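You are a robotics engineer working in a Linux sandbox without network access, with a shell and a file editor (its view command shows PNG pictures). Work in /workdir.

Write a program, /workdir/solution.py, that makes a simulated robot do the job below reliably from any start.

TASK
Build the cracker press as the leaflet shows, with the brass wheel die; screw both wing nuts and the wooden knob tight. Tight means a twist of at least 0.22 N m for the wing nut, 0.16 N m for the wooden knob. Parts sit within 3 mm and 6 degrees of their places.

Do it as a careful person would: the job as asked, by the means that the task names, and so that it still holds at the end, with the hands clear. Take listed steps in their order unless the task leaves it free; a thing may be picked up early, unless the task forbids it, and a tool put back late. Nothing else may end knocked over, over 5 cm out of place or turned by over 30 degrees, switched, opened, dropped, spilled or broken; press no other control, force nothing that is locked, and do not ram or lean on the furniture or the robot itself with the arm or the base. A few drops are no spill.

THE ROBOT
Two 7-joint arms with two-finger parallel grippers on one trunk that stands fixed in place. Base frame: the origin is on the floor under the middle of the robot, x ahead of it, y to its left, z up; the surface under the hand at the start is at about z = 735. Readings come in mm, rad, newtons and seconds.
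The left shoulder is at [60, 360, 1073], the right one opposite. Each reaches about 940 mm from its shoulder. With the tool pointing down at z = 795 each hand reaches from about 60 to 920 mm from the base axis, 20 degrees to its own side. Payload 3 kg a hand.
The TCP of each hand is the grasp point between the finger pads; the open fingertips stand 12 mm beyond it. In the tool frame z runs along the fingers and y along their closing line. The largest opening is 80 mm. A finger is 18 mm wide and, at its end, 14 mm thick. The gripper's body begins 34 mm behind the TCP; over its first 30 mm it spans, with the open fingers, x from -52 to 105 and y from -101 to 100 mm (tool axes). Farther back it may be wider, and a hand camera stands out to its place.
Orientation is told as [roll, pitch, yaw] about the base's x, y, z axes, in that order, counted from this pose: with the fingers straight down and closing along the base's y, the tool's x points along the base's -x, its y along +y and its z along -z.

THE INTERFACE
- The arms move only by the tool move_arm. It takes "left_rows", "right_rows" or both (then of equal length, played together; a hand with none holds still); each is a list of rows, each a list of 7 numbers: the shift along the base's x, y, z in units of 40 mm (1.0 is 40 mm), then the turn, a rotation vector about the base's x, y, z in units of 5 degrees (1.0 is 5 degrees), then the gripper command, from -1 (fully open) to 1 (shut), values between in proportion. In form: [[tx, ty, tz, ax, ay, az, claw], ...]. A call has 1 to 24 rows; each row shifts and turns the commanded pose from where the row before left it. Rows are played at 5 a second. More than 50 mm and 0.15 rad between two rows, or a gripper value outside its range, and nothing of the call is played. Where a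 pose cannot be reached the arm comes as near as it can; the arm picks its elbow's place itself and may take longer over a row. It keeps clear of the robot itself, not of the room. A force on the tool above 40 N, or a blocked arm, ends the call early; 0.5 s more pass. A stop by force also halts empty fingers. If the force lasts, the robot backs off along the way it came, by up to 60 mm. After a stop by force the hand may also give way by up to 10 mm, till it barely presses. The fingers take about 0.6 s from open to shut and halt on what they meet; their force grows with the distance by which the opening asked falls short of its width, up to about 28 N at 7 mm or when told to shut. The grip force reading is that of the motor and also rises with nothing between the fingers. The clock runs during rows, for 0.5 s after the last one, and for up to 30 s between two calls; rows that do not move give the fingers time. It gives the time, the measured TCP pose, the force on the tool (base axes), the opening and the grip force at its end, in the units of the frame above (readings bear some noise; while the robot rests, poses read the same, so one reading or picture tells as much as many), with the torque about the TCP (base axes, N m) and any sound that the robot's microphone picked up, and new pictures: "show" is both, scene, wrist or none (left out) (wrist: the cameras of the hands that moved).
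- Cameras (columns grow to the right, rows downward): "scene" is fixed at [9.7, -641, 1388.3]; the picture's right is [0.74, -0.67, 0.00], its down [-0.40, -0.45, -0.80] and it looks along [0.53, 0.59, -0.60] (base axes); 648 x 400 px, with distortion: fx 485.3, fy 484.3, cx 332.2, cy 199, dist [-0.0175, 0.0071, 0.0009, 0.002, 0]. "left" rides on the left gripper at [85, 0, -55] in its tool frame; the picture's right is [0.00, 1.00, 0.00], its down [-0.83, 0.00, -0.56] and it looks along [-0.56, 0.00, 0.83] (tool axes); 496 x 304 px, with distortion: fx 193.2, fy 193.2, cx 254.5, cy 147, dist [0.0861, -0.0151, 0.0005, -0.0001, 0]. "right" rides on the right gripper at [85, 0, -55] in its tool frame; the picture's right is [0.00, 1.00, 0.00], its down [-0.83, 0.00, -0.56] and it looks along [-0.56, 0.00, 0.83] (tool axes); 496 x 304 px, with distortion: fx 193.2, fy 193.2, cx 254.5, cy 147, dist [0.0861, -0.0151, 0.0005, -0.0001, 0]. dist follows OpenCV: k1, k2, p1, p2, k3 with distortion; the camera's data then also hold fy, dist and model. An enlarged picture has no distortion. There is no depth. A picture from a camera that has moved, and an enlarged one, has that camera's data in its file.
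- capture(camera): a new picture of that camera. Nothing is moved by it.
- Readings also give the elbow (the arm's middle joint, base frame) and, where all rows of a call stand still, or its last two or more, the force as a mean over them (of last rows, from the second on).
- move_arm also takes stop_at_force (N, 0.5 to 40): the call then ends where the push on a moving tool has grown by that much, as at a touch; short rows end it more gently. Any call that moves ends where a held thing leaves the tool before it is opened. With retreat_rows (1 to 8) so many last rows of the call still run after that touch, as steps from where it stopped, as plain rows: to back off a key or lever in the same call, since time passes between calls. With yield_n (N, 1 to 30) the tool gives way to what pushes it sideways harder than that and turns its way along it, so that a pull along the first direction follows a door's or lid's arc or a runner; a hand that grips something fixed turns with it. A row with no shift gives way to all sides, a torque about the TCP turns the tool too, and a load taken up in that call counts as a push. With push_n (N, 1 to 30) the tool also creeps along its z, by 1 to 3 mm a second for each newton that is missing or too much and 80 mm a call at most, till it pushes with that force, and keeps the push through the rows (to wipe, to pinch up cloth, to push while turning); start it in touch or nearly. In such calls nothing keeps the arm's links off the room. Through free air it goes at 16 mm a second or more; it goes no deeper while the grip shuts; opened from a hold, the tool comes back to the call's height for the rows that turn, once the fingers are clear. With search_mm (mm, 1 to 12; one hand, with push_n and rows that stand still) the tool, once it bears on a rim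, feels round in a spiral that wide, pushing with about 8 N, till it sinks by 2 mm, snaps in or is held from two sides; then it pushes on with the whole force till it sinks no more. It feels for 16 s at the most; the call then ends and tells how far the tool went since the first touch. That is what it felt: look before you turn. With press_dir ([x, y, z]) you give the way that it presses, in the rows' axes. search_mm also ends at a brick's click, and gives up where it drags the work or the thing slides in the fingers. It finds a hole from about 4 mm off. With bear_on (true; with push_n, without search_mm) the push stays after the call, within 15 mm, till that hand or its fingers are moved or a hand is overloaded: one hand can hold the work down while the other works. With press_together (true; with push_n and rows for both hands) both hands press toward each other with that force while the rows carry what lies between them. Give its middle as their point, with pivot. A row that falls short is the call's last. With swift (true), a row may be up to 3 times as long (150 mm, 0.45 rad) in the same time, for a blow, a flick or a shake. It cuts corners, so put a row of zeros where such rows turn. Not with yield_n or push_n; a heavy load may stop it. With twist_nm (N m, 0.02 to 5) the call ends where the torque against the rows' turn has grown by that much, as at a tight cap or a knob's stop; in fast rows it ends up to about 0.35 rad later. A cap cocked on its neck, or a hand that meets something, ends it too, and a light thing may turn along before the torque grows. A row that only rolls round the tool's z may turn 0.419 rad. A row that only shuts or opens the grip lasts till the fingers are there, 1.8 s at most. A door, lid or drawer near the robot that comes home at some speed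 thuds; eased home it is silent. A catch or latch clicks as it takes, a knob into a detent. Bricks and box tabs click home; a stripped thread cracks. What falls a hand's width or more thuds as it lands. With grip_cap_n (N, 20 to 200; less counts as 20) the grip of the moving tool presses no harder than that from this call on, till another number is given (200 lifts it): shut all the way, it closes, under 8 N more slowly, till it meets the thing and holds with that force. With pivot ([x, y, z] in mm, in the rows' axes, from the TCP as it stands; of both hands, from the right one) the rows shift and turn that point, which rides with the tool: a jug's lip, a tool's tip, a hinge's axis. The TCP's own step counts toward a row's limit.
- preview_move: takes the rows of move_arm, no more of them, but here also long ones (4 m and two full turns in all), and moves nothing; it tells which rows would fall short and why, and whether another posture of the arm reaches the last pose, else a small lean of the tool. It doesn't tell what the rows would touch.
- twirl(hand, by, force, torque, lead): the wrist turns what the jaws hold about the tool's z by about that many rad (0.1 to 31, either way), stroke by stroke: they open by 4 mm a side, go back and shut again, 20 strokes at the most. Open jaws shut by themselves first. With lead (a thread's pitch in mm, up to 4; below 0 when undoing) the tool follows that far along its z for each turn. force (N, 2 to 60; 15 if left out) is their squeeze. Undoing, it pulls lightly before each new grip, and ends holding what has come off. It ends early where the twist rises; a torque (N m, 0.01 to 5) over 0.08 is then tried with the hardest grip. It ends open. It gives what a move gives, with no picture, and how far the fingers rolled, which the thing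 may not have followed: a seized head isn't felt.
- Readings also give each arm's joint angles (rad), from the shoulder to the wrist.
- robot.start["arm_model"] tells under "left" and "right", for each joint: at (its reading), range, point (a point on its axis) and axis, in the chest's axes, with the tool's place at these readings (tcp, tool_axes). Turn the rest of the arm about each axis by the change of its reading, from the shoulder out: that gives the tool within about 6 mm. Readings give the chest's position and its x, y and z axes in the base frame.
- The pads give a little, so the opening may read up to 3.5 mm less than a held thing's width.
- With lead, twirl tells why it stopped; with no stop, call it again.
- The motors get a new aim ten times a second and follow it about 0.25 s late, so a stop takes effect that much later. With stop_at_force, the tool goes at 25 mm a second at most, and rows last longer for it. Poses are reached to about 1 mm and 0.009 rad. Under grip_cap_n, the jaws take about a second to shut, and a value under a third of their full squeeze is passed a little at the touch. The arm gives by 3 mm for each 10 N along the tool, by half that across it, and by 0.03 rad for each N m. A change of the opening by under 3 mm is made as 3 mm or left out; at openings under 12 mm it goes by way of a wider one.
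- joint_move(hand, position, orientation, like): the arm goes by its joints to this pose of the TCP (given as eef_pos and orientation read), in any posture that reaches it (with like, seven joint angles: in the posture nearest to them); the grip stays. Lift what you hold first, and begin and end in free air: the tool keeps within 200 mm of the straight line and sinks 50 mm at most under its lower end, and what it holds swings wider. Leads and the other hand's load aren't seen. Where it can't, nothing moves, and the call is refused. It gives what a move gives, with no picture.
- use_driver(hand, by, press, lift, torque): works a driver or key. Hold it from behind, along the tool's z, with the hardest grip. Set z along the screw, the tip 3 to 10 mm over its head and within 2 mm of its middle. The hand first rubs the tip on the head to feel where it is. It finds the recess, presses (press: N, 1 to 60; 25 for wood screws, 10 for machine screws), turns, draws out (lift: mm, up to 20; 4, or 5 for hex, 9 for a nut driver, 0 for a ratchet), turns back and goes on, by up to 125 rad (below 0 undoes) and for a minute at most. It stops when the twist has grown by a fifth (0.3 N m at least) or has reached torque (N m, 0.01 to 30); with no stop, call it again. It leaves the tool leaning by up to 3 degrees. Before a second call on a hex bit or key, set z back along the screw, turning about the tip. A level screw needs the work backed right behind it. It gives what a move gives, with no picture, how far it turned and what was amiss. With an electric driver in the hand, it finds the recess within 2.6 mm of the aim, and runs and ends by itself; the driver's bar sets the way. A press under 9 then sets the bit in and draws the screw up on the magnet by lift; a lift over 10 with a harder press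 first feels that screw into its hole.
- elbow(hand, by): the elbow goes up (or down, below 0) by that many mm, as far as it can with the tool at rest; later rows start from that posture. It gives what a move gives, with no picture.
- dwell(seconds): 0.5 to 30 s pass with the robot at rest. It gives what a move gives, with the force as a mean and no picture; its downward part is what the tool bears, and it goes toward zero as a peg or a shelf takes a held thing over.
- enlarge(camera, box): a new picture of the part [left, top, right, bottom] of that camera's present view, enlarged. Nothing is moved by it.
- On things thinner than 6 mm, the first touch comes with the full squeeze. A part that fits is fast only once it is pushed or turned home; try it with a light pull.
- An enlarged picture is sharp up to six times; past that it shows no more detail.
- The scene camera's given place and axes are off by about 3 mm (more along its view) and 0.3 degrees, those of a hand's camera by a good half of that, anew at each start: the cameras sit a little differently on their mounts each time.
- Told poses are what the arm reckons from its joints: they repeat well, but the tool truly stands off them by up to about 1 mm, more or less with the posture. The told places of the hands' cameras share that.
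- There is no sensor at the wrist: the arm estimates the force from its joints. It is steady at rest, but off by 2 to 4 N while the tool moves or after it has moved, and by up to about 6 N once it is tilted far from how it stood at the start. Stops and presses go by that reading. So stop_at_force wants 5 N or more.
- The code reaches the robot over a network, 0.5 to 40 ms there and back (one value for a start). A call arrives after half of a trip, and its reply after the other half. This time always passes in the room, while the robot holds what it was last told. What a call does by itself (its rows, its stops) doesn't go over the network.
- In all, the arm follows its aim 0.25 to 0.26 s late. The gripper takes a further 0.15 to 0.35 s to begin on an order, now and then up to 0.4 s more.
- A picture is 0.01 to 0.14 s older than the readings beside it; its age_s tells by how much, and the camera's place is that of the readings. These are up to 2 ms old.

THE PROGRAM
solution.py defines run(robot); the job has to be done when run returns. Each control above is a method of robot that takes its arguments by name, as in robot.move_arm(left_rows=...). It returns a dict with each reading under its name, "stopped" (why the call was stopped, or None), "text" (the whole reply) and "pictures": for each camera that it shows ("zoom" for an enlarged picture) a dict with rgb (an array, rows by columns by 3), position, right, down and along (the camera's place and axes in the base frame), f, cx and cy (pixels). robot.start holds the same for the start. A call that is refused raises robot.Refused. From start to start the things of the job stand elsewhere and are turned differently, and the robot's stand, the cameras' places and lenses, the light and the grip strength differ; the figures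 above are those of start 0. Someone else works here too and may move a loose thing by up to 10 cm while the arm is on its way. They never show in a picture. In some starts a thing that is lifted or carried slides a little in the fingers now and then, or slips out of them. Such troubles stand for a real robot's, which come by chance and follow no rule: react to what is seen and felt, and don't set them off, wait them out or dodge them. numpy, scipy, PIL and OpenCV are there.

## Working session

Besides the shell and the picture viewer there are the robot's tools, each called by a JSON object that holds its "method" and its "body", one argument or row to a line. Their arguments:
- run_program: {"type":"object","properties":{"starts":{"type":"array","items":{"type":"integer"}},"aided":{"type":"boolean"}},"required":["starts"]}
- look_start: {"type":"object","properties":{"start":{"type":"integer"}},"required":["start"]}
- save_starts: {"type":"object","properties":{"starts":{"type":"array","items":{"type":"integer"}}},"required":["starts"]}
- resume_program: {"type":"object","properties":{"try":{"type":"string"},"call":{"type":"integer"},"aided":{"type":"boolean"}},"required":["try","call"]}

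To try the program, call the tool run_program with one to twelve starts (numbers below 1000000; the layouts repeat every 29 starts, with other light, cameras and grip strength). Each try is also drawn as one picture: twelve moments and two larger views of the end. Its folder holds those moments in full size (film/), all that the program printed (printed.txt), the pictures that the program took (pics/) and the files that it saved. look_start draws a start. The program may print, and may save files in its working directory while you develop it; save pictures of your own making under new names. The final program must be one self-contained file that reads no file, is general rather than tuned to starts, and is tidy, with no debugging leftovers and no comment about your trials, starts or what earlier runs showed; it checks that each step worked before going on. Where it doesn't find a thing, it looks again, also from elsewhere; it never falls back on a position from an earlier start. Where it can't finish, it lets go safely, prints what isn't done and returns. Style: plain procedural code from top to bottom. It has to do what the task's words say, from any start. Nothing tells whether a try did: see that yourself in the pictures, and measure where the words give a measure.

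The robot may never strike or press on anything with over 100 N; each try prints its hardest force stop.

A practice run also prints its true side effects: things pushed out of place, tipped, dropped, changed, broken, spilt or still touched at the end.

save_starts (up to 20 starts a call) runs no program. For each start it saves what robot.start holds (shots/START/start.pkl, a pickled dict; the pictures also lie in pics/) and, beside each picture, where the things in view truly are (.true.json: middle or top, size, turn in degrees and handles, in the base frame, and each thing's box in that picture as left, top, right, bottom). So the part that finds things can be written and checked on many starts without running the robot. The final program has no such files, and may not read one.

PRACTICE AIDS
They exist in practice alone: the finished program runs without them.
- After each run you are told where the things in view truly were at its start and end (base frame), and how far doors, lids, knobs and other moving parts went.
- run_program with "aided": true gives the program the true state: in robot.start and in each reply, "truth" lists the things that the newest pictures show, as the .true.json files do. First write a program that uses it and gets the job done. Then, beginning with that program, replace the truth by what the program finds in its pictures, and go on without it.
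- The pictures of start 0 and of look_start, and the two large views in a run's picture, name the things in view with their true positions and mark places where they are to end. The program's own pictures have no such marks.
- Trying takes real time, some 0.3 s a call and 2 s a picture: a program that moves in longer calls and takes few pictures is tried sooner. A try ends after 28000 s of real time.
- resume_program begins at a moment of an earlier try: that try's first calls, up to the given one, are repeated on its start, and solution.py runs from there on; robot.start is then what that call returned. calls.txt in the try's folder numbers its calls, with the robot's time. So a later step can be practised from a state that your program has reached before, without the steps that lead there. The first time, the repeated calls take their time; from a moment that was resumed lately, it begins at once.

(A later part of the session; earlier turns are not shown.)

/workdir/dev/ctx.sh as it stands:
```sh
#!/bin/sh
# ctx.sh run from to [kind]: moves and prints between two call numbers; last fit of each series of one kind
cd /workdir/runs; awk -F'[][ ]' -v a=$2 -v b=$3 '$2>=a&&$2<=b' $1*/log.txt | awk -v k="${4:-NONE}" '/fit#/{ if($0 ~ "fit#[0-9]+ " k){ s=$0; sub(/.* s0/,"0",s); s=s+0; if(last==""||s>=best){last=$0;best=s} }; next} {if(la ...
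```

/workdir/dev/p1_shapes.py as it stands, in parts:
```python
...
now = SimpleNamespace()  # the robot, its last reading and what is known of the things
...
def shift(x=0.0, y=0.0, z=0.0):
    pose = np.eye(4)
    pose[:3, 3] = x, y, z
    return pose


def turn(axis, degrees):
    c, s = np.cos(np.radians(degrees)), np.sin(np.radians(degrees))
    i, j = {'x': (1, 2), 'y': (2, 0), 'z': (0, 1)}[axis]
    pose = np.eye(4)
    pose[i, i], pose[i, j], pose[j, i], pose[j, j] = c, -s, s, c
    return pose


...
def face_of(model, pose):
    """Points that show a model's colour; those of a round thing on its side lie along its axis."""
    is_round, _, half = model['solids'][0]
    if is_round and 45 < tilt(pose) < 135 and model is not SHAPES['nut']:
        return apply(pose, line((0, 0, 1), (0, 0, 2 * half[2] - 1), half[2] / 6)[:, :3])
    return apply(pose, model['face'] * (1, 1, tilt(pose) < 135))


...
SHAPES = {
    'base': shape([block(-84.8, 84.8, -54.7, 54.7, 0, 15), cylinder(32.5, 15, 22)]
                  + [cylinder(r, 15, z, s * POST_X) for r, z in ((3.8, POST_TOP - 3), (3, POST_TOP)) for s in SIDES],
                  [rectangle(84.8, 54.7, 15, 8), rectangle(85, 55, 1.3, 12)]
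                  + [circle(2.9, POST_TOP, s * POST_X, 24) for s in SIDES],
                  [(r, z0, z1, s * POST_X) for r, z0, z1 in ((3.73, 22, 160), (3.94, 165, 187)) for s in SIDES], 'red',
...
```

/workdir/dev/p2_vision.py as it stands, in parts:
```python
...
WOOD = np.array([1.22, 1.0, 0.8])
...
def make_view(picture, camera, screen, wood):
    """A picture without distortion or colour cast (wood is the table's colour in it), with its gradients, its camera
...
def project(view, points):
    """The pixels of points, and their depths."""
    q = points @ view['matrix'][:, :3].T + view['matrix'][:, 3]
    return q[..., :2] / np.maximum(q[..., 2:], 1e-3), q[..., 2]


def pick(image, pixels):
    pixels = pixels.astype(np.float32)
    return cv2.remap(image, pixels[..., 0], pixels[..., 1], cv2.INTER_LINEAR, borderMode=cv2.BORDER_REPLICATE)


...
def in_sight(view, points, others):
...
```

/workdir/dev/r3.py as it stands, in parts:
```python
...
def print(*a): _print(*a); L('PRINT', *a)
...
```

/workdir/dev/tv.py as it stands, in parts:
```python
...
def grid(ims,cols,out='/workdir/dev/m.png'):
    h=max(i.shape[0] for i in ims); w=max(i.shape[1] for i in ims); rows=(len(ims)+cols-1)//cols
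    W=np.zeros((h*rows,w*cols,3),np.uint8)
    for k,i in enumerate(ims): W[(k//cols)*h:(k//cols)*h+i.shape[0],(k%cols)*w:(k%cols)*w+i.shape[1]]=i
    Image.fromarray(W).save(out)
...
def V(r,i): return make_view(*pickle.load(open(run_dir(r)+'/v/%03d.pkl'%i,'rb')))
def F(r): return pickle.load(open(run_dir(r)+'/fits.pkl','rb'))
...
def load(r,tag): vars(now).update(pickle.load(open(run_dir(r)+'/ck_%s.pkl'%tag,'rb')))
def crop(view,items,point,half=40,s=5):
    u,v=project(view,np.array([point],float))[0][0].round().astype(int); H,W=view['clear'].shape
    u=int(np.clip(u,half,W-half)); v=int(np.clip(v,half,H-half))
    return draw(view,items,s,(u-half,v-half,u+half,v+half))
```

View /workdir/dev/m.png

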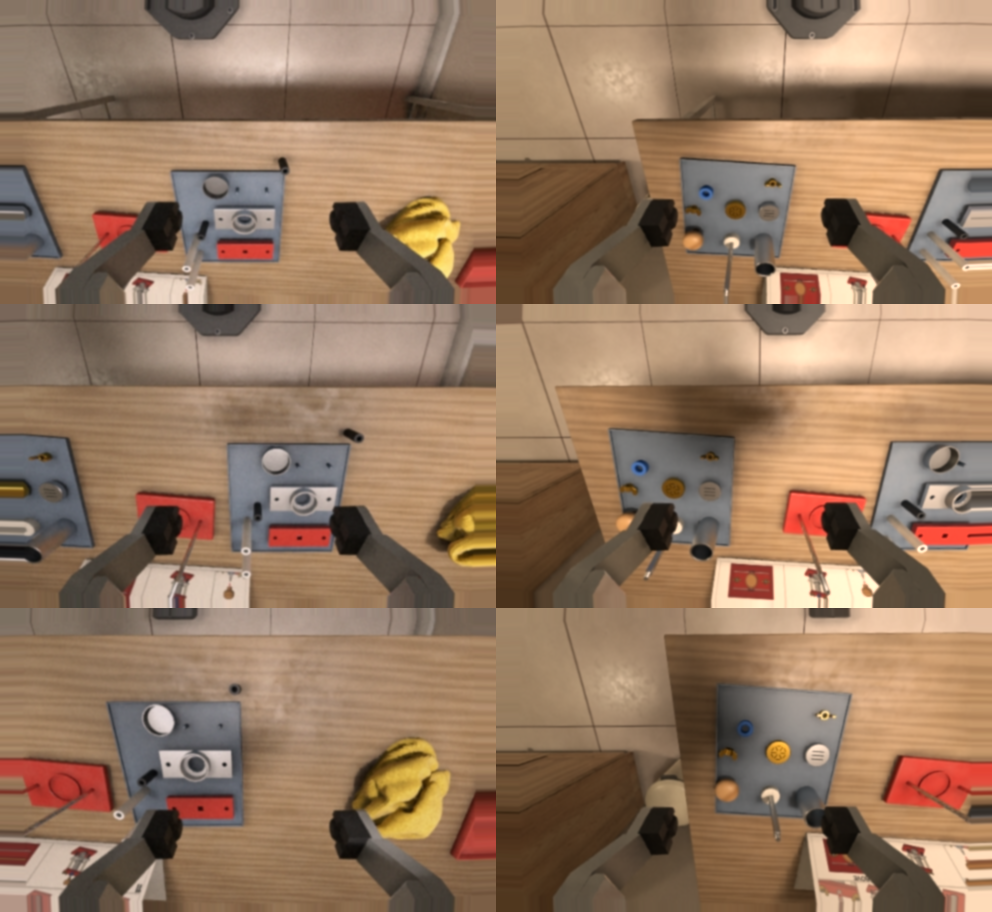

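```bash
cd /workdir/dev; grep "^\[42[68] " ../runs/033_start75/log.txt | cut -c1-170; grep "^\[439 " ../runs/033_start75/log.txt | cut -c1-170; cat > t2.py <<'EOF'
from tv import *
r='033_start75'; f=F(r)
N=SHAPES['nut']
grid([crop(V(r,130),[(N,f[602]['out'])],(407,7,745),30,6),crop(V(r,131),[(N,f[616]['out'])],(407,7,745),90,2),crop(V(r,136),[(N,f[631]['out'])],(652,34,958),90,2)],3)
EOF
python t2.py
cat > t.py <<'EOF'
from tv import *
import os
rows=[]
def logc(c): l=np.log(c); return np.array([l[...,0]-l[...,2],2*l[...,1]-l[...,0]-l[...,2],l.mean(-1)])
seen=set()
for d in sorted(glob.glob('/workdir/runs/0[23]*')):
    if not os.path.exists(d+'/ck_stock.pkl') and not d.endswith('start44'): continue
    s=d.split('start')[1]
    if s in seen or not os.path.exists(d+'/v/004.pkl'): continue
    seen.add(s); r=os.path.basename(d); load(r,'stock' if not d.endswith('start44') else 'fail')
    trays=[t['pose'] for t in now.things if 'tray' in t['kind']]
    if len(trays)<2: trays.append(shift(682.7,-337.3,735)@turn('z',-94.2))
    for h,side,ids in (('left',1,(2,5,7,9)),('right',-1,(4,6,8,10))):
        pic,cam,screen,wood=pickle.load(open(d+'/v/%03d.pkl'%ids[0],'rb'))
        v=make_view(pic,cam,screen,WOOD)
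        pts=np.array([(x,side*y,735) for x in range(330,700,8) for y in range(-100,460,8)],float)
        pts=pts[in_sight(v,pts,[])]; rgb=pick(v['rgb'],project(v,pts)[0][None])[0]+1
        w=np.log(rgb[:,0]/rgb[:,2]); lo,hi=np.percentile(w,(50,85)); new=np.median(rgb[(w>lo)&(w<hi)],0)
        sl=[]
        for i in ids:
            pic,cam,screen,_=pickle.load(open(d+'/v/%03d.pkl'%i,'rb')); v=make_view(pic,cam,screen,WOOD)
            p=np.vstack([face_of(SHAPES['left tray'],t) for t in trays]); p=p[in_sight(v,p,[])]
            sl.append(pick(v['rgb'],project(v,p)[0][None])[0]+1)
        sl=np.median(np.vstack(sl),0)
        rows.append(np.r_[logc(sl)-logc(wood),logc(sl)-logc(new),logc(new)-logc(wood)]); print(s,h[0],rows[-1],len(pts))
rows=np.array(rows); print(rows.mean(0)); print(rows.std(0))
EOF
python t.py | tail -62
```

```text
[426 709s] fit#602 nut [130] (404.7 9.0 732.2 h134.7 t0.0) moved [ 3.4  0.2 -2.8] s0.46 err [-3.3  2.  -2.3] yaw 135 tilt 0
[426 709s] fit#603 nut [130] (403.9 9.8 735.0 h134.6 t0.0) moved [ 1.1 -0.  -0. ] s0.45 err [-4.1  2.8  0.5] yaw 135 tilt 0
[426 709s] fit#604 nut [130] (406.5 5.2 735.9 h113.2 t0.0) moved [-1.2  1.3  0.9] s0.22 err [-1.5 -1.8  1.4] yaw 135 tilt 0
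[426 709s] fit#605 nut [130] (407.0 4.2 735.0 h144.0 t0.0) moved [-1.   2.4 -0. ] s0.37 err [-1.  -2.8  0.5] yaw 135 tilt 0
[426 709s] fit#606 nut [130] (407.0 4.3 735.0 h143.5 t0.0) moved [ 0.  -0.1 -0. ] s0.37 err [-1.  -2.7  0.5] yaw 135 tilt 0
[426 709s] fit#607 nut [130] (406.2 6.3 735.6 h112.4 t0.0) moved [-0.3  1.1  0.6] s0.23 err [-1.8 -0.7  1.1] yaw 135 tilt 0
[426 709s] fit#608 nut [130] (406.1 6.2 736.6 h166.2 t0.0) moved [1.  0.8 1.6] s0.16 err [-1.9 -0.8  2.1] yaw 135 tilt 0
[426 709s] find nut (403.9 9.9 735.0 h134.6 t0.0) s0.30
[428 712s] fit#609 nut [130, 131] (404.7 9.5 734.1 h135.1 t0.0) moved [-0.8 -0.3 -0.9] s0.40 err [-3.3  2.5 -0.4] yaw 135 tilt 0
[428 712s] fit#610 nut [130, 131] (404.3 9.9 735.0 h135.2 t0.0) moved [ 0.6  0.  -0. ] s0.40 err [-3.7  2.9  0.5] yaw 135 tilt 0
[428 712s] fit#611 nut [130, 131] (404.3 9.3 734.5 h116.0 t0.0) moved [-0.6 -0.1 -0.5] s0.22 err [-3.7  2.3  0. ] yaw 135 tilt 0
[428 712s] fit#612 nut [130, 131] (403.9 9.6 735.0 h153.1 t0.0) moved [-0.1  0.2  0. ] s0.20 err [-4.1  2.6  0.5] yaw 135 tilt 0
[428 712s] fit#613 nut [130, 131] (404.2 9.9 734.9 h111.9 t0.0) moved [ 0.  -0.3 -0.1] s0.22 err [-3.8  2.9  0.4] yaw 135 tilt 0
[428 712s] fit#614 nut [130, 131] (404.3 9.4 734.7 h159.0 t0.0) moved [-0.4  0.4 -0.3] s0.18 err [-3.7  2.4  0.2] yaw 135 tilt 0
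[428 712s] fit#615 nut [131] (405.1 9.2 734.0 h135.1 t0.0) moved [-1.1 -0.1 -0.9] s0.39 err [-2.9  2.2 -0.5] yaw 135 tilt 0
[428 712s] fit#616 nut [131] (407.5 6.7 735.1 h135.1 t0.0) moved [-3.5  0.1  0.1] s0.69 err [-0.5 -0.3  0.6] yaw 135 tilt 0
[428 712s] fit#617 nut [131] (404.5 10.5 735.1 h116.8 t0.0) moved [ 0.4 -0.5  0.1] s0.13 err [-3.5  3.5  0.6] yaw 135 tilt 0
[428 712s] fit#618 nut [131] (405.3 9.3 733.9 h154.6 t0.0) moved [-1.2  0.1 -1.1] s0.14 err [-2.7  2.3 -0.6] yaw 135 tilt 0
[428 712s] fit#619 nut [131] (404.6 10.4 735.1 h97.4 t0.0) moved [ 0.4 -0.4  0.1] s0.10 err [-3.4  3.4  0.6] yaw 135 tilt 0
[428 712s] fit#620 nut [131] (405.7 11.1 735.2 h170.6 t0.0) moved [-1.2 -1.4  0.2] s0.08 err [-2.3  4.1  0.7] yaw 135 tilt 0
[439 725s] fit#631 nut [134, 136] (650.7 33.8 948.6 h-166.6 t2.2) moved [-1.1  0.1 -2.6] s0.66 err [-3.9 -1.1  2.1] yaw -167 tilt 0
[439 725s] fit#632 base [132, 133, 134, 135] (568.3 -9.5 734.6 h36.0 t0.4) moved [-1.4 -1.2 -0.5] s0.75 err [-0.5 -0.9  0.1] yaw -144 tilt 0
4 l [-0.51 -0.08 -0.12 -0.58 -0.09 -0.08  0.07  0.   -0.04] 3158
4 r [-0.48  0.06 -0.   -0.55 -0.03 -0.14  0.07  0.09  0.14] 3152
5 l [-0.55 -0.05 -0.1  -0.57 -0.1  -0.15  0.02  0.06  0.05] 3152
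5 r [-0.55  0.02 -0.17 -0.63 -0.08 -0.07  0.08  0.1  -0.1 ] 3169
12 l [-0.55 -0.04 -0.14 -0.57 -0.05 -0.18  0.02  0.01  0.04] 3154
12 r [-0.52  0.   -0.1  -0.6  -0.08 -0.22  0.08  0.08  0.11] 3161
6 l [-0.52 -0.06 -0.06 -0.51 -0.09 -0.01 -0.01  0.03 -0.05] 3171
6 r [-0.56 -0.01 -0.09 -0.63 -0.1  -0.1   0.06  0.09  0.01] 3162
10 l [-0.54 -0.06 -0.16 -0.53 -0.08 -0.22 -0.01  0.02  0.06] 3137
10 r [-0.55  0.01 -0.21 -0.64 -0.08 -0.14  0.09  0.09 -0.07] 3175
11 l [-0.52 -0.1  -0.13 -0.54 -0.11 -0.17  0.02  0.01  0.04] 3167
11 r [-0.46  0.02 -0.14 -0.58 -0.05 -0.29  0.13  0.07  0.15] 3144
13 l [-0.53 -0.07 -0.09 -0.54 -0.09 -0.2   0.    0.02  0.11] 3170
13 r [-0.52  0.02 -0.14 -0.62 -0.06 -0.11  0.1   0.08 -0.02] 3144
14 l [-0.58 -0.08  0.   -0.59 -0.08 -0.11  0.01 -0.    0.12] 3171
14 r [-0.45 -0.03 -0.07 -0.59 -0.06 -0.15  0.14  0.03  0.08] 3156
2 l [-0.57 -0.01 -0.07 -0.59 -0.07 -0.07  0.02  0.06 -0.01] 3154
2 r [-0.52  0.03 -0.14 -0.61 -0.06 -0.2   0.09  0.09  0.06] 3160
7 l [-0.56 -0.09 -0.01 -0.58 -0.08 -0.08  0.01 -0.01  0.07] 3157
7 r [-0.47 -0.01 -0.17 -0.6  -0.05 -0.23  0.13  0.05  0.06] 3179
8 l [-0.56 -0.05 -0.09 -0.56 -0.09 -0.15  0.    0.04  0.06] 3183
8 r [-0.46  0.01 -0.08 -0.56 -0.08 -0.15  0.11  0.09  0.07] 3157
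9 l [-0.55 -0.06  0.11 -0.55 -0.08 -0.17 -0.01  0.02  0.28] 3148
9 r [-0.48  0.02 -0.01 -0.56 -0.06 -0.16  0.08  0.08  0.15] 3147
0 l [-0.55 -0.07 -0.16 -0.54 -0.09 -0.19 -0.02  0.02  0.03] 3160
0 r [-0.53  0.02 -0.09 -0.59 -0.07 -0.21  0.06  0.09  0.12] 3167
15 l [-0.51 -0.08 -0.05 -0.53 -0.1  -0.1   0.02  0.02  0.06] 3169
15 r [-0.46 -0.02 -0.15 -0.55 -0.07 -0.17  0.09  0.05  0.02] 3161
16 l [-0.52 -0.02 -0.03 -0.58 -0.1  -0.04  0.06  0.08  0.01] 3152
16 r [-0.53  0.02 -0.13 -0.63 -0.07 -0.07  0.1   0.09 -0.06] 3163
17 l [-0.55 -0.1  -0.13 -0.55 -0.11 -0.21 -0.    0.01  0.08] 3156
17 r [-0.49 -0.01 -0.12 -0.62 -0.06 -0.22  0.13  0.06  0.1 ] 3163
18 l [-0.44 -0.1  -0.   -0.5  -0.11 -0.01  0.06  0.01  0.01] 3168
18 r [-0.47 -0.01 -0.1  -0.59 -0.09 -0.23  0.12  0.08  0.13] 3162
19 l [-0.53 -0.08 -0.08 -0.55 -0.11 -0.08  0.02  0.03  0.  ] 3156
19 r [-0.5   0.01 -0.16 -0.6  -0.07 -0.05  0.11  0.09 -0.11] 3150
45 l [-0.51 -0.08  0.05 -0.53 -0.11 -0.09  0.03  0.03  0.14] 3169
45 r [-0.51  0.01 -0.17 -0.57 -0.06 -0.13  0.06  0.07 -0.04] 3161
46 l [-0.52 -0.08 -0.   -0.52 -0.12 -0.21 -0.    0.04  0.2 ] 3158
46 r [-0.5  -0.   -0.2  -0.6  -0.07 -0.15  0.1   0.06 -0.05] 3149
47 l [-0.51 -0.12 -0.02 -0.54 -0.1  -0.02  0.03 -0.01 -0.  ] 3170
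47 r [-0.49  0.02 -0.1  -0.59 -0.05 -0.14  0.1   0.07  0.05] 3144
48 l [-0.5  -0.12 -0.12 -0.54 -0.14 -0.11  0.04  0.02 -0.01] 3185
48 r [-0.49  0.01 -0.06 -0.61 -0.06  0.04  0.12  0.07 -0.1 ] 3167
30 l [-0.53 -0.09  0.02 -0.52 -0.09 -0.1  -0.01  0.    0.12] 3169
30 r [-0.5  -0.01  0.04 -0.57 -0.08 -0.26  0.07  0.07  0.3 ] 3159
31 l [-0.56 -0.04  0.02 -0.58 -0.07 -0.19  0.02  0.04  0.21] 3166
31 r [-0.53  0.03 -0.08 -0.62 -0.06 -0.21  0.09  0.09  0.13] 3148
32 l [-0.54 -0.11 -0.05 -0.54 -0.12 -0.16 -0.    0.01  0.11] 3156
32 r [-0.46 -0.01 -0.09 -0.59 -0.06 -0.22  0.13  0.05  0.12] 3150
38 l [-0.57 -0.05 -0.01 -0.58 -0.09 -0.15  0.01  0.04  0.15] 3157
38 r [-0.51  0.01 -0.05 -0.59 -0.06 -0.18  0.08  0.07  0.13] 3144
44 l [-0.41 -0.15 -0.09 -0.46 -0.17 -0.22  0.06  0.02  0.12] 3171
44 r [-0.34 -0.04 -0.07 -0.53 -0.09 -0.34  0.18  0.05  0.27] 3150
75 l [-0.53 -0.07 -0.11 -0.54 -0.08 -0.14  0.01  0.02  0.03] 3166
75 r [-0.54 -0.02 -0.13 -0.61 -0.08 -0.15  0.06  0.06  0.02] 3166
76 l [-0.5  -0.12  0.02 -0.54 -0.12 -0.04  0.03  0.    0.06] 3154
76 r [-0.41  0.03 -0.08 -0.58 -0.08 -0.26  0.16  0.11  0.18] 3135
77 l [-0.49 -0.09 -0.18 -0.54 -0.12 -0.08  0.05  0.02 -0.1 ] 3171
77 r [-0.47  0.02 -0.29 -0.58 -0.05 -0.11  0.11  0.07 -0.18] 3159
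[-0.51 -0.04 -0.09 -0.57 -0.08 -0.15  0.06  0.05  0.06]
[0.04 0.05 0.07 0.04 0.03 0.07 0.05 0.03 0.1 ]
```

View /workdir/dev/m.png

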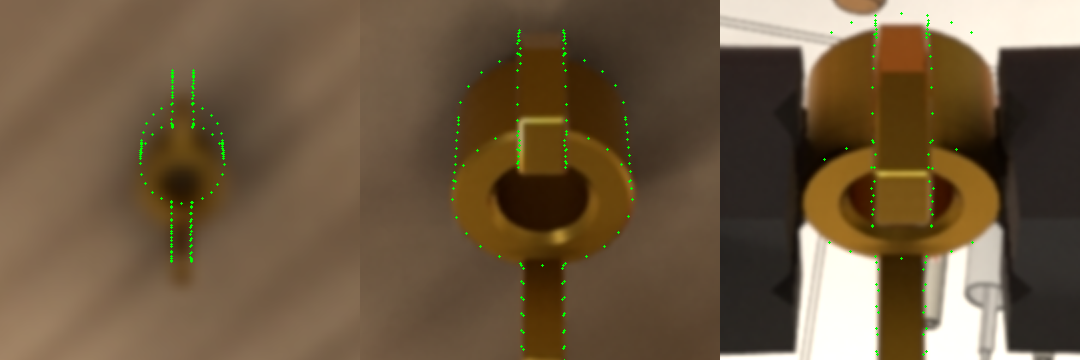

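```bash
cd /workdir/dev; cat > t2.py <<'EOF'
import re,glob,numpy as np
np.set_printoptions(precision=1,suppress=True)
for d in sorted(glob.glob('/workdir/runs/02[89]*')+glob.glob('/workdir/runs/03[0-3]*')):
    out=[]; prev=None; cur=None
    for l in open(d+'/log.txt'):
        m=re.search(r'mv (.) (\d+) \(([-\d.]+) ([-\d.]+) ([-\d.]+) y[-\d.]+ t([\d.]+)\) w([\d.]+) F',l)
        if m:
            p=np.array([float(m.group(i)) for i in (3,4)]); w=float(m.group(7))
            if 'twist_nm' in l:
                if cur is None: cur=dict(start=prev,ends=[],ws=[],t=float(m.group(6)))
                cur['ends'].append(p); cur['ws'].append(w)
            prev=p
        m=re.search(r"look_at_seat -> \('\(([-\d.]+) ([-\d.]+)",l)
        if m and cur:
            s=np.array([float(m.group(1)),float(m.group(2))]); e=np.array(cur['ends'])
            out.append('%.1f/%.1f/%.1f w%.1f-%.1f'%(np.linalg.norm(cur['start']-s),np.linalg.norm(e[:3]-s,axis=1).max(),np.linalg.norm(e[3:]-s,axis=1).max(initial=0),min(cur['ws']),max(cur['ws']))); cur=None
    print(d[-11:],' | '.join(out))
EOF
python t2.py; sed -i 's/for x in range(330,700,8) for y in range(-100,460,8)/for x in range(330,700,8) for y in range(-460,461,8)/; s/; print(s,h\[0\],rows\[-1\],len(pts))/; s=="44" and print(rows[-1])/; s/print(rows.mean(0)); print(rows.std(0))/print(rows[::2].mean(0),rows[::2].std(0),rows[1::2].mean(0),rows[1::2].std(0),rows.min(0),rows.max(0),sep="\\n")/' t.py; python t.py
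```

```text
028_start12 1.4/2.5/2.3 w16.0-16.0 | 0.1/0.4/0.8 w16.0-16.0 | 0.9/1.5/1.1 w46.4-46.8
/028_start4 0.9/1.8/2.2 w15.8-16.4 | 0.6/0.6/1.8 w16.1-16.4 | 0.1/1.1/2.4 w46.2-47.1
/028_start5 0.7/1.1/0.8 w15.8-16.1 | 0.7/1.0/2.0 w15.8-16.3 | 0.4/0.6/0.6 w46.4-46.9
/028_start6 0.5/0.9/1.3 w15.8-16.1 | 2.5/3.7/3.0 w16.0-16.7 | 0.6/1.7/1.6 w46.2-46.7
029_start10 0.9/0.3/0.9 w16.0-16.2 | 0.6/0.8/1.3 w15.6-16.4 | 0.5/1.0/1.3 w46.6-47.2
029_start11 0.4/0.4/1.3 w15.8-16.0 | 0.3/0.8/2.3 w15.6-16.0 | 0.9/1.7/0.7 w46.2-46.7
029_start13 0.5/0.3/0.5 w15.8-16.2 | 0.9/1.1/1.0 w15.8-16.2 | 1.2/0.5/1.1 w46.5-46.9
029_start14 2.2/3.0/2.7 w15.7-16.0 | 1.8/0.8/2.0 w15.7-16.0 | 1.2/1.5/1.6 w46.1-46.7
/029_start2 0.9/1.0/2.7 w15.9-16.1 | 0.1/0.4/0.4 w15.6-15.9 | 0.6/0.6/1.0 w46.3-46.8
/029_start7 0.7/1.3/1.7 w15.8-16.1 | 2.8/4.8/4.2 w15.8-16.2
/029_start8 
/029_start9 3.6/1.8/5.5 w15.8-16.5 | 6.4/5.3/5.1 w15.6-16.5 | 1.6/1.4/0.9 w46.2-46.6
/030_start0 0.4/0.7/0.8 w16.1-16.3 | 0.9/0.8/1.8 w15.8-16.3 | 1.3/0.6/0.8 w46.3-46.8
030_start15 
/030_start7 0.3/1.8/1.7 w15.8-16.1 | 2.8/4.0/5.0 w15.8-17.0 | 0.5/0.7/0.8 w46.2-46.7
/030_start8 0.8/0.9/1.3 w15.8-16.0 | 0.3/0.4/0.6 w15.8-16.0 | 0.3/1.2/0.8 w46.4-47.0
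031_start16 
031_start17 
031_start18 
031_start19 0.8/0.9/1.3 w15.8-16.1
032_start45 1.2/1.4/2.8 w16.0-16.0 | 0.4/0.6/0.7 w16.0-16.0 | 1.2/0.6/0.6 w46.0-46.8
032_start46 1.0/1.7/2.1 w15.8-15.8 | 1.2/2.5/8.7 w15.5-36.4 | 1.2/0.8/0.6 w46.1-46.8
032_start47 0.7/1.8/2.4 w15.7-15.9 | 3.0/2.3/2.4 w15.7-16.2
032_start48 
033_start30 0.7/1.1/2.0 w15.8-16.2 | 1.5/1.7/2.8 w15.8-16.8 | 0.8/0.8/0.6 w46.2-46.9
033_start31 1.0/1.2/2.4 w16.0-16.3 | 0.8/0.7/0.9 w16.0-16.3 | 0.9/0.6/0.6 w46.4-47.0
033_start32 0.4/0.5/1.5 w15.6-16.1 | 0.4/1.0/1.9 w15.9-16.1 | 1.2/0.9/1.1 w46.5-46.9
033_start38 0.6/1.3/1.1 w16.1-17.1 | 1.8/3.1/2.9 w16.1-16.4 | 0.7/0.9/0.7 w46.5-46.8
033_start44 
033_start75 0.6/3.4/2.9 w15.8-16.0 | 5.7/3.7/9.6 w3.4-36.5
033_start76 0.9/1.6/2.1 w15.8-16.1 | 0.4/0.9/2.5 w15.8-16.3 | 1.6/1.6/1.5 w46.2-46.6
033_start77 3.9/4.0/3.8 w15.9-15.9 | 1.1/1.0/1.3 w15.9-15.9 | 1.0/1.0/1.0 w46.5-46.8
[-0.41 -0.15 -0.09 -0.48 -0.18 -0.2   0.07  0.02  0.11]
[-0.34 -0.04 -0.07 -0.53 -0.09 -0.34  0.18  0.05  0.27]
[-0.53 -0.08 -0.06 -0.55 -0.1  -0.12  0.02  0.02  0.05]
[0.04 0.03 0.07 0.03 0.02 0.06 0.02 0.02 0.08]
[-0.49  0.01 -0.11 -0.59 -0.07 -0.17  0.1   0.08  0.06]
[0.04 0.02 0.07 0.03 0.01 0.07 0.03 0.02 0.11]
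[-0.58 -0.15 -0.29 -0.64 -0.18 -0.34 -0.01 -0.   -0.18]
[-0.34  0.06  0.11 -0.48 -0.04  0.03  0.18  0.11  0.31]
```

```bash
cd /workdir/dev; a=$(grep "checkpoint 10" ../runs/032_start46/log.txt | sed 's/^\[\([0-9]*\).*/\1/'); b=$(grep "checkpoint 11" ../runs/032_start46/log.txt | sed 's/^\[\([0-9]*\).*/\1/'); ./ctx.sh 032_start46 $((b-80)) $b nut 150 | grep -v "^\[[0-9]* [0-9]*s\] $" | grep -v "mv . [18] .*w4[34]" | cut -c1-140; echo; grep "not between" -B14 ../runs/033_start77/log.txt | grep -v "fit#" | cut -c1-150; grep -n "plan_sh" ../runs/033_start77/log.txt | cut -c1-150
```

```text
[597 1147s]    mv r 17 (612.7 61.0 983.4 y94.7 t0.2) w15.8 q7 -45   
[600 1151s]    mv r 13 (582.2 31.7 990.1 y169.7 t0.0) w15.8 q7 -116   
[603 1151s] fit#933 nut [188, 190] (581.1 31.9 973.2 h169.6 t0.3) moved [-0.8 -0.   0. ] s0.69 err [ 0.  -0.1 -0.3] yaw 170 tilt 0
[604 1153s]    mv r 7 (615.4 25.8 955.1 y170.1 t0.1) w15.8 q7 -118   
[606 1154s]    mv r 2 (615.5 25.9 948.0 y170.1 t0.1) w15.8 q7 -117   
[607 1157s]    mv r 8 (614.6 26.2 933.8 y170.1 t0.1) w15.8 q7 -117 {12} STOP the force on the tool changed by as much as was asked; the comm
[608 1159s]    mv r 8 (614.1 26.4 933.1 y-10.0 t0.3) w15.8 q7 50 {'twist_nm': 0.5, 'push_n': 6}  
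[612 1166s]    mv r 1 (613.8 26.2 932.1 y169.7 t0.2) w15.8 q7 -118   
[613 1168s]    mv r 8 (615.1 25.9 931.2 y-10.1 t0.3) w15.8 q7 49 {'twist_nm': 0.5, 'push_n': 6}  
[617 1174s]    mv r 1 (612.7 26.5 931.1 y169.8 t0.2) w15.8 q7 -118   
[618 1177s]    mv r 8 (616.1 26.0 930.5 y-10.4 t0.6) w15.8 q7 49 {'twist_nm': 0.5, 'push_n': 6}  
[622 1183s]    mv r 1 (612.9 26.5 932.5 y169.8 t0.2) w15.8 q7 -119   
[623 1185s]    mv r 8 (616.1 25.9 931.7 y-10.6 t0.3) w15.8 q7 48 {'twist_nm': 0.5}  
[627 1191s]    mv r 1 (612.7 26.4 931.5 y169.8 t0.2) w15.8 q7 -120   
[628 1194s]    mv r 8 (616.2 26.1 930.6 y-10.6 t0.5) w15.8 q7 48 {'twist_nm': 0.5}  
[632 1200s]    mv r 1 (611.6 26.9 931.3 y170.0 t0.2) w15.8 q7 -120   
[633 1202s]    mv r 8 (615.3 27.1 931.7 y-10.3 t0.6) w15.8 q7 48 {'twist_nm': 0.5}  
[637 1208s]    mv r 1 (612.7 28.1 930.0 y170.0 t0.5) w15.8 q7 -120   
[638 1211s]    mv r 8 (615.0 26.7 930.2 y-9.9 t0.7) w15.8 q7 47 {'twist_nm': 0.5}  
[642 1217s]    mv r 1 (612.3 27.5 929.4 y170.1 t0.3) w15.8 q7 -120   
[643 1219s]    mv r 8 (616.1 25.6 929.9 y-10.5 t0.5) w15.8 q7 47 {'twist_nm': 0.5}  
[647 1225s]    mv r 1 (612.1 27.3 928.4 y170.0 t0.2) w15.8 q7 -121   
[648 1227s]    mv r 8 (615.8 26.5 929.3 y-10.5 t0.6) w15.8 q7 47 {'twist_nm': 0.5}  
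[652 1233s]    mv r 1 (612.7 28.0 927.8 y169.7 t0.5) w15.8 q7 -120   
[653 1235s]    mv r 8 (615.0 26.9 928.1 y-10.1 t0.7) w15.8 q7 47 {'twist_nm': 0.5}  
[657 1241s]    mv r 1 (612.8 28.1 927.1 y170.2 t0.3) w36.4 q7 -121   
[658 1247s]    mv r 24 (616.1 25.6 928.2 y-10.5 t0.8) w36.4 q7 47 {'twist_nm': 0.5}  
[662 1253s]    mv r 1 (612.7 27.7 926.8 y169.9 t0.4) w36.4 q7 -121   
[663 1259s]    mv r 24 (616.6 26.7 928.3 y-10.3 t0.9) w36.4 q7 47 {'twist_nm': 0.5}  
[667 1265s]    mv r 1 (614.8 28.2 926.4 y170.3 t0.2) w36.0 q7 -121   
[668 1271s]    mv r 24 (613.6 29.2 925.7 y-10.2 t0.1) w15.8 q7 47 {'twist_nm': 0.5}  
[672 1277s]    mv r 1 (615.0 28.0 927.2 y169.5 t0.3) w15.8 q7 -120   
[673 1280s]    mv r 24 (620.6 23.4 926.9 y111.9 t0.7) w15.8 q7 -68 {'twist_nm': 0.5} STOP the torque grew by the amount asked; the commanded
[674 1281s]    mv r 16 (621.6 22.2 927.1 y109.2 t1.1) w15.5 q7 -65 {'twist_nm': 0.5} STOP the torque grew by the amount asked; the commanded
[675 1282s]    mv r 1 (621.6 22.2 927.1 y109.2 t1.1) w27.7 q7 -65   
[676 1284s]    mv r 5 (621.0 22.3 977.4 y109.2 t1.1) w27.7 q7 -66   
[677 1284s] fit#942 nut [192] (613.6 25.6 909.0 h-69.4 t0.0) moved [-0.4 -0.6 -0. ] s0.22 err [-10.4  11.6  -0.5] yaw 130 tilt 0
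[677 1284s] look_at_seat -> ('(613.6 25.6 909.0 h-69.4 t0.0)', (0.09)) cpu 0.3
[677 1284s] ==== checkpoint 11 real 2468

[369 578s]    mv r 3 (502.3 -267.7 770.3 y81.0 t0.1) w27.9 F [ 0.2 -0.4  1.2] Mz0.13 q7 -62   
[370 579s]    mv r 3 (502.7 -267.7 761.8 y81.0 t0.1) w27.9 F [ 1.5 -0.3  2. ] Mz0.19 q7 -62 {'stop_at_force': 7.0} STOP the force on the tool changed 
[370 579s] PRINT nut: the nut is not between the fingers
--
[384 606s]    mv r 3 (501.9 -267.6 769.3 y81.7 t0.1) w28.5 F [ 1.   0.7 -0.7] Mz-0.03 q7 -67   
[385 608s]    mv r 3 (502.6 -267.7 761.7 y81.7 t0.1) w28.5 F [0.4 0.9 0.8] Mz0.07 q7 -67 {'stop_at_force': 7.0} STOP the force on the tool changed by 
[385 608s] PRINT nut: the nut is not between the fingers
130:[65 109s] plan_shift -> ('left', '(0.0 0.0 24.0 y-0.0 t8.0)', 57, True) cpu 2.8
519:[263 389s] plan_shift -> ('right', '(0.0 7.3 13.4 y90.0 t60.0)', 37, True) cpu 2.1
698:[364 568s] plan_shift -> ('right', '(0.0 15.0 5.7 y90.0 t91.1)', 16, False) cpu 1.4
772:[379 594s] plan_shift -> ('right', '(0.0 15.0 5.7 y90.0 t91.0)', 16, False) cpu 1.6
845:[394 623s] plan_shove -> ('left', '(492.7 -239.2 753.3 y171.0 t30.0)', array([ -5.5, -34.6])) cpu 0.9
881:[404 649s] plan_shift -> ('right', '(-5.0 15.0 5.9 y-180.0 t90.2)', 13, False) cpu 1.9
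933:[421 685s] plan_shift -> ('right', '(-0.0 7.3 12.4 y90.0 t64.0)', 37, True) cpu 1.1
```

```bash
cd /workdir/runs; grep "^\[\(60[7-9]\|61[0-9]\|62[0-3]\|65[2-9]\|66[0-3]\) " 032_start46/log.txt | grep " mv " | cut -c1-110; echo; grep "^\[\(44[3-9]\|45[0-6]\) " 033_start75/log.txt | grep " mv " | cut -c1-110
```

```text
[607 1157s]    mv r 8 (614.6 26.2 933.8 y170.1 t0.1) w15.8 F [ 0.4 -0.3  0.6] Mz0.14 q7 -117 {'stop_at_force':
[608 1159s]    mv r 8 (614.1 26.4 933.1 y-10.0 t0.3) w15.8 F [-5.  -1.3  4.8] Mz-0.01 q7 50 {'twist_nm': 0.5, 
[609 1161s]    mv r 1 (614.0 26.4 933.0 y-10.1 t0.3) w43.9 F [-0.4  0.1  0.7] Mz-0.01 q7 50   
[610 1163s]    mv r 8 (615.4 25.9 930.9 y170.2 t0.5) w43.9 F [ 0.7  0.8 -1.6] Mz-0.01 q7 -118   
[611 1164s]    mv r 1 (613.9 25.9 931.7 y169.7 t0.5) w43.9 F [ 1.9  0.8 -0.4] Mz0.00 q7 -118   
[612 1166s]    mv r 1 (613.8 26.2 932.1 y169.7 t0.2) w15.8 F [ 1.9  1.3 -1.2] Mz0.00 q7 -118   
[613 1168s]    mv r 8 (615.1 25.9 931.2 y-10.1 t0.3) w15.8 F [4.3 1.  5.6] Mz-0.08 q7 49 {'twist_nm': 0.5, 'pu
[614 1170s]    mv r 1 (615.1 25.9 931.1 y-10.0 t0.3) w43.9 F [0.4 1.3 0.4] Mz-0.10 q7 49   
[615 1172s]    mv r 8 (614.0 26.1 927.8 y170.4 t0.4) w43.9 F [0.1 0.8 1. ] Mz0.05 q7 -119   
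[616 1172s]    mv r 1 (612.8 26.8 930.7 y169.9 t0.4) w43.9 F [ 0.   0.9 -0.1] Mz-0.09 q7 -118   
[617 1174s]    mv r 1 (612.7 26.5 931.1 y169.8 t0.2) w15.8 F [ 0.5 -0.4  2.7] Mz-0.06 q7 -118   
[618 1177s]    mv r 8 (616.1 26.0 930.5 y-10.4 t0.6) w15.8 F [9.  0.7 5.7] Mz-0.13 q7 49 {'twist_nm': 0.5, 'pu
[619 1178s]    mv r 1 (616.1 26.0 930.4 y-10.4 t0.6) w43.9 F [0.4 0.3 0.1] Mz-0.10 q7 49   
[620 1180s]    mv r 8 (612.8 26.4 926.4 y170.6 t1.0) w43.9 F [ 1.9  0.  -0.5] Mz-0.14 q7 -119   
[621 1181s]    mv r 1 (613.0 26.9 932.7 y169.8 t0.2) w43.9 F [-0.8  0.  -0.1] Mz-0.10 q7 -119   
[622 1183s]    mv r 1 (612.9 26.5 932.5 y169.8 t0.2) w15.8 F [ 0.  -0.9  0.1] Mz-0.08 q7 -119   
[623 1185s]    mv r 8 (616.1 25.9 931.7 y-10.6 t0.3) w15.8 F [7.1 1.4 1. ] Mz-0.12 q7 48 {'twist_nm': 0.5}  
[652 1233s]    mv r 1 (612.7 28.0 927.8 y169.7 t0.5) w15.8 F [7.6 6.8 0. ] Mz-0.09 q7 -120   
[653 1235s]    mv r 8 (615.0 26.9 928.1 y-10.1 t0.7) w15.8 F [10.   3.9  0.3] Mz-0.02 q7 47 {'twist_nm': 0.5} 
[654 1237s]    mv r 1 (614.5 26.7 928.1 y-10.1 t0.6) w43.9 F [ 1.4  1.  -0.7] Mz0.04 q7 47   
[655 1239s]    mv r 8 (611.1 26.1 928.2 y170.4 t0.7) w43.9 F [ 1.   0.1 -0.6] Mz-0.13 q7 -121   
[656 1240s]    mv r 1 (611.9 26.3 927.0 y170.1 t0.2) w43.9 F [0.  0.  0.8] Mz-0.05 q7 -121   
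[657 1241s]    mv r 1 (612.8 28.1 927.1 y170.2 t0.3) w36.4 F [ 3.2  4.6 -0.5] Mz-0.01 q7 -121   
[658 1247s]    mv r 24 (616.1 25.6 928.2 y-10.5 t0.8) w36.4 F [11.7  3.1  1.1] Mz-0.06 q7 47 {'twist_nm': 0.5}
[659 1248s]    mv r 1 (615.8 25.5 928.1 y-10.6 t0.7) w44.6 F [ 1.3 -0.2 -0.2] Mz-0.04 q7 47   
[660 1250s]    mv r 8 (612.2 25.6 927.2 y170.1 t0.9) w44.6 F [ 0.4 -0.2  0.4] Mz-0.05 q7 -121   
[661 1251s]    mv r 1 (611.9 26.6 927.1 y169.7 t0.4) w44.6 F [ 1.6 -0.1  1.1] Mz-0.06 q7 -120   
[662 1253s]    mv r 1 (612.7 27.7 926.8 y169.9 t0.4) w36.4 F [1.9 3.7 0.7] Mz-0.09 q7 -121   
[663 1259s]    mv r 24 (616.6 26.7 928.3 y-10.3 t0.9) w36.4 F [11.9  5.3  0.5] Mz-0.01 q7 47 {'twist_nm': 0.5}

[443 730s]    mv l 7 (613.3 24.4 941.2 y14.5 t2.4) w16.0 F [ 1.1 -0.2  0.7] Mz-0.05 q7 44 {'stop_at_force': 12
[444 736s]    mv l 2 (608.9 23.4 933.1 y14.4 t2.7) w16.0 F [ 0.1 -0.1  1.9] Mz0.07 q7 44 {'push_n': 8, 'search
[445 738s]    mv l 8 (615.8 26.7 933.4 y-166.3 t3.4) w16.0 F [14.4  4.8  5.6] Mz0.08 q7 -125 {'twist_nm': 0.5,
[446 740s]    mv l 1 (616.8 28.0 932.2 y-166.3 t3.4) w44.0 F [-3.5  0.2  0.2] Mz0.05 q7 -125   
[447 742s]    mv l 8 (609.1 23.0 929.0 y14.1 t4.1) w44.0 F [-0.6 -0.3  1.5] Mz0.11 q7 46   
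[448 743s]    mv l 1 (610.4 23.9 935.0 y13.5 t0.2) w44.0 F [-1.3  0.2  0.6] Mz-0.03 q7 43   
[449 744s]    mv l 1 (610.2 25.6 934.8 y13.7 t0.3) w36.5 F [-6.2  4.1 -0.1] Mz0.02 q7 43   
[450 747s]    mv l 8 (617.0 27.8 934.2 y-166.3 t0.4) w36.5 F [13.5  6.1  6.2] Mz0.14 q7 -126 {'twist_nm': 0.5,
[451 749s]    mv l 1 (616.8 27.5 935.0 y-166.3 t0.4) w44.5 F [0.5 1.  0.7] Mz0.17 q7 -126   
[452 751s]    mv l 8 (611.2 24.3 931.3 y13.9 t0.9) w44.5 F [0.1 0.4 2.3] Mz-0.03 q7 45   
[453 752s]    mv l 1 (610.2 23.5 933.8 y13.5 t0.4) w44.5 F [-0.8 -0.7  1.4] Mz0.08 q7 44   
[454 753s]    mv l 1 (610.2 26.5 933.9 y13.6 t0.4) w36.5 F [-4.8  4.4  0.3] Mz0.08 q7 43   
[455 756s]    mv l 8 (617.2 27.8 934.6 y-166.1 t0.6) w36.5 F [14.8  5.9  6.9] Mz0.12 q7 -125 {'twist_nm': 0.5,
[456 758s]    mv l 1 (619.1 29.5 933.1 y-166.1 t0.6) w44.5 F [-1.8  0.7  1. ] Mz0.03 q7 -125   
```

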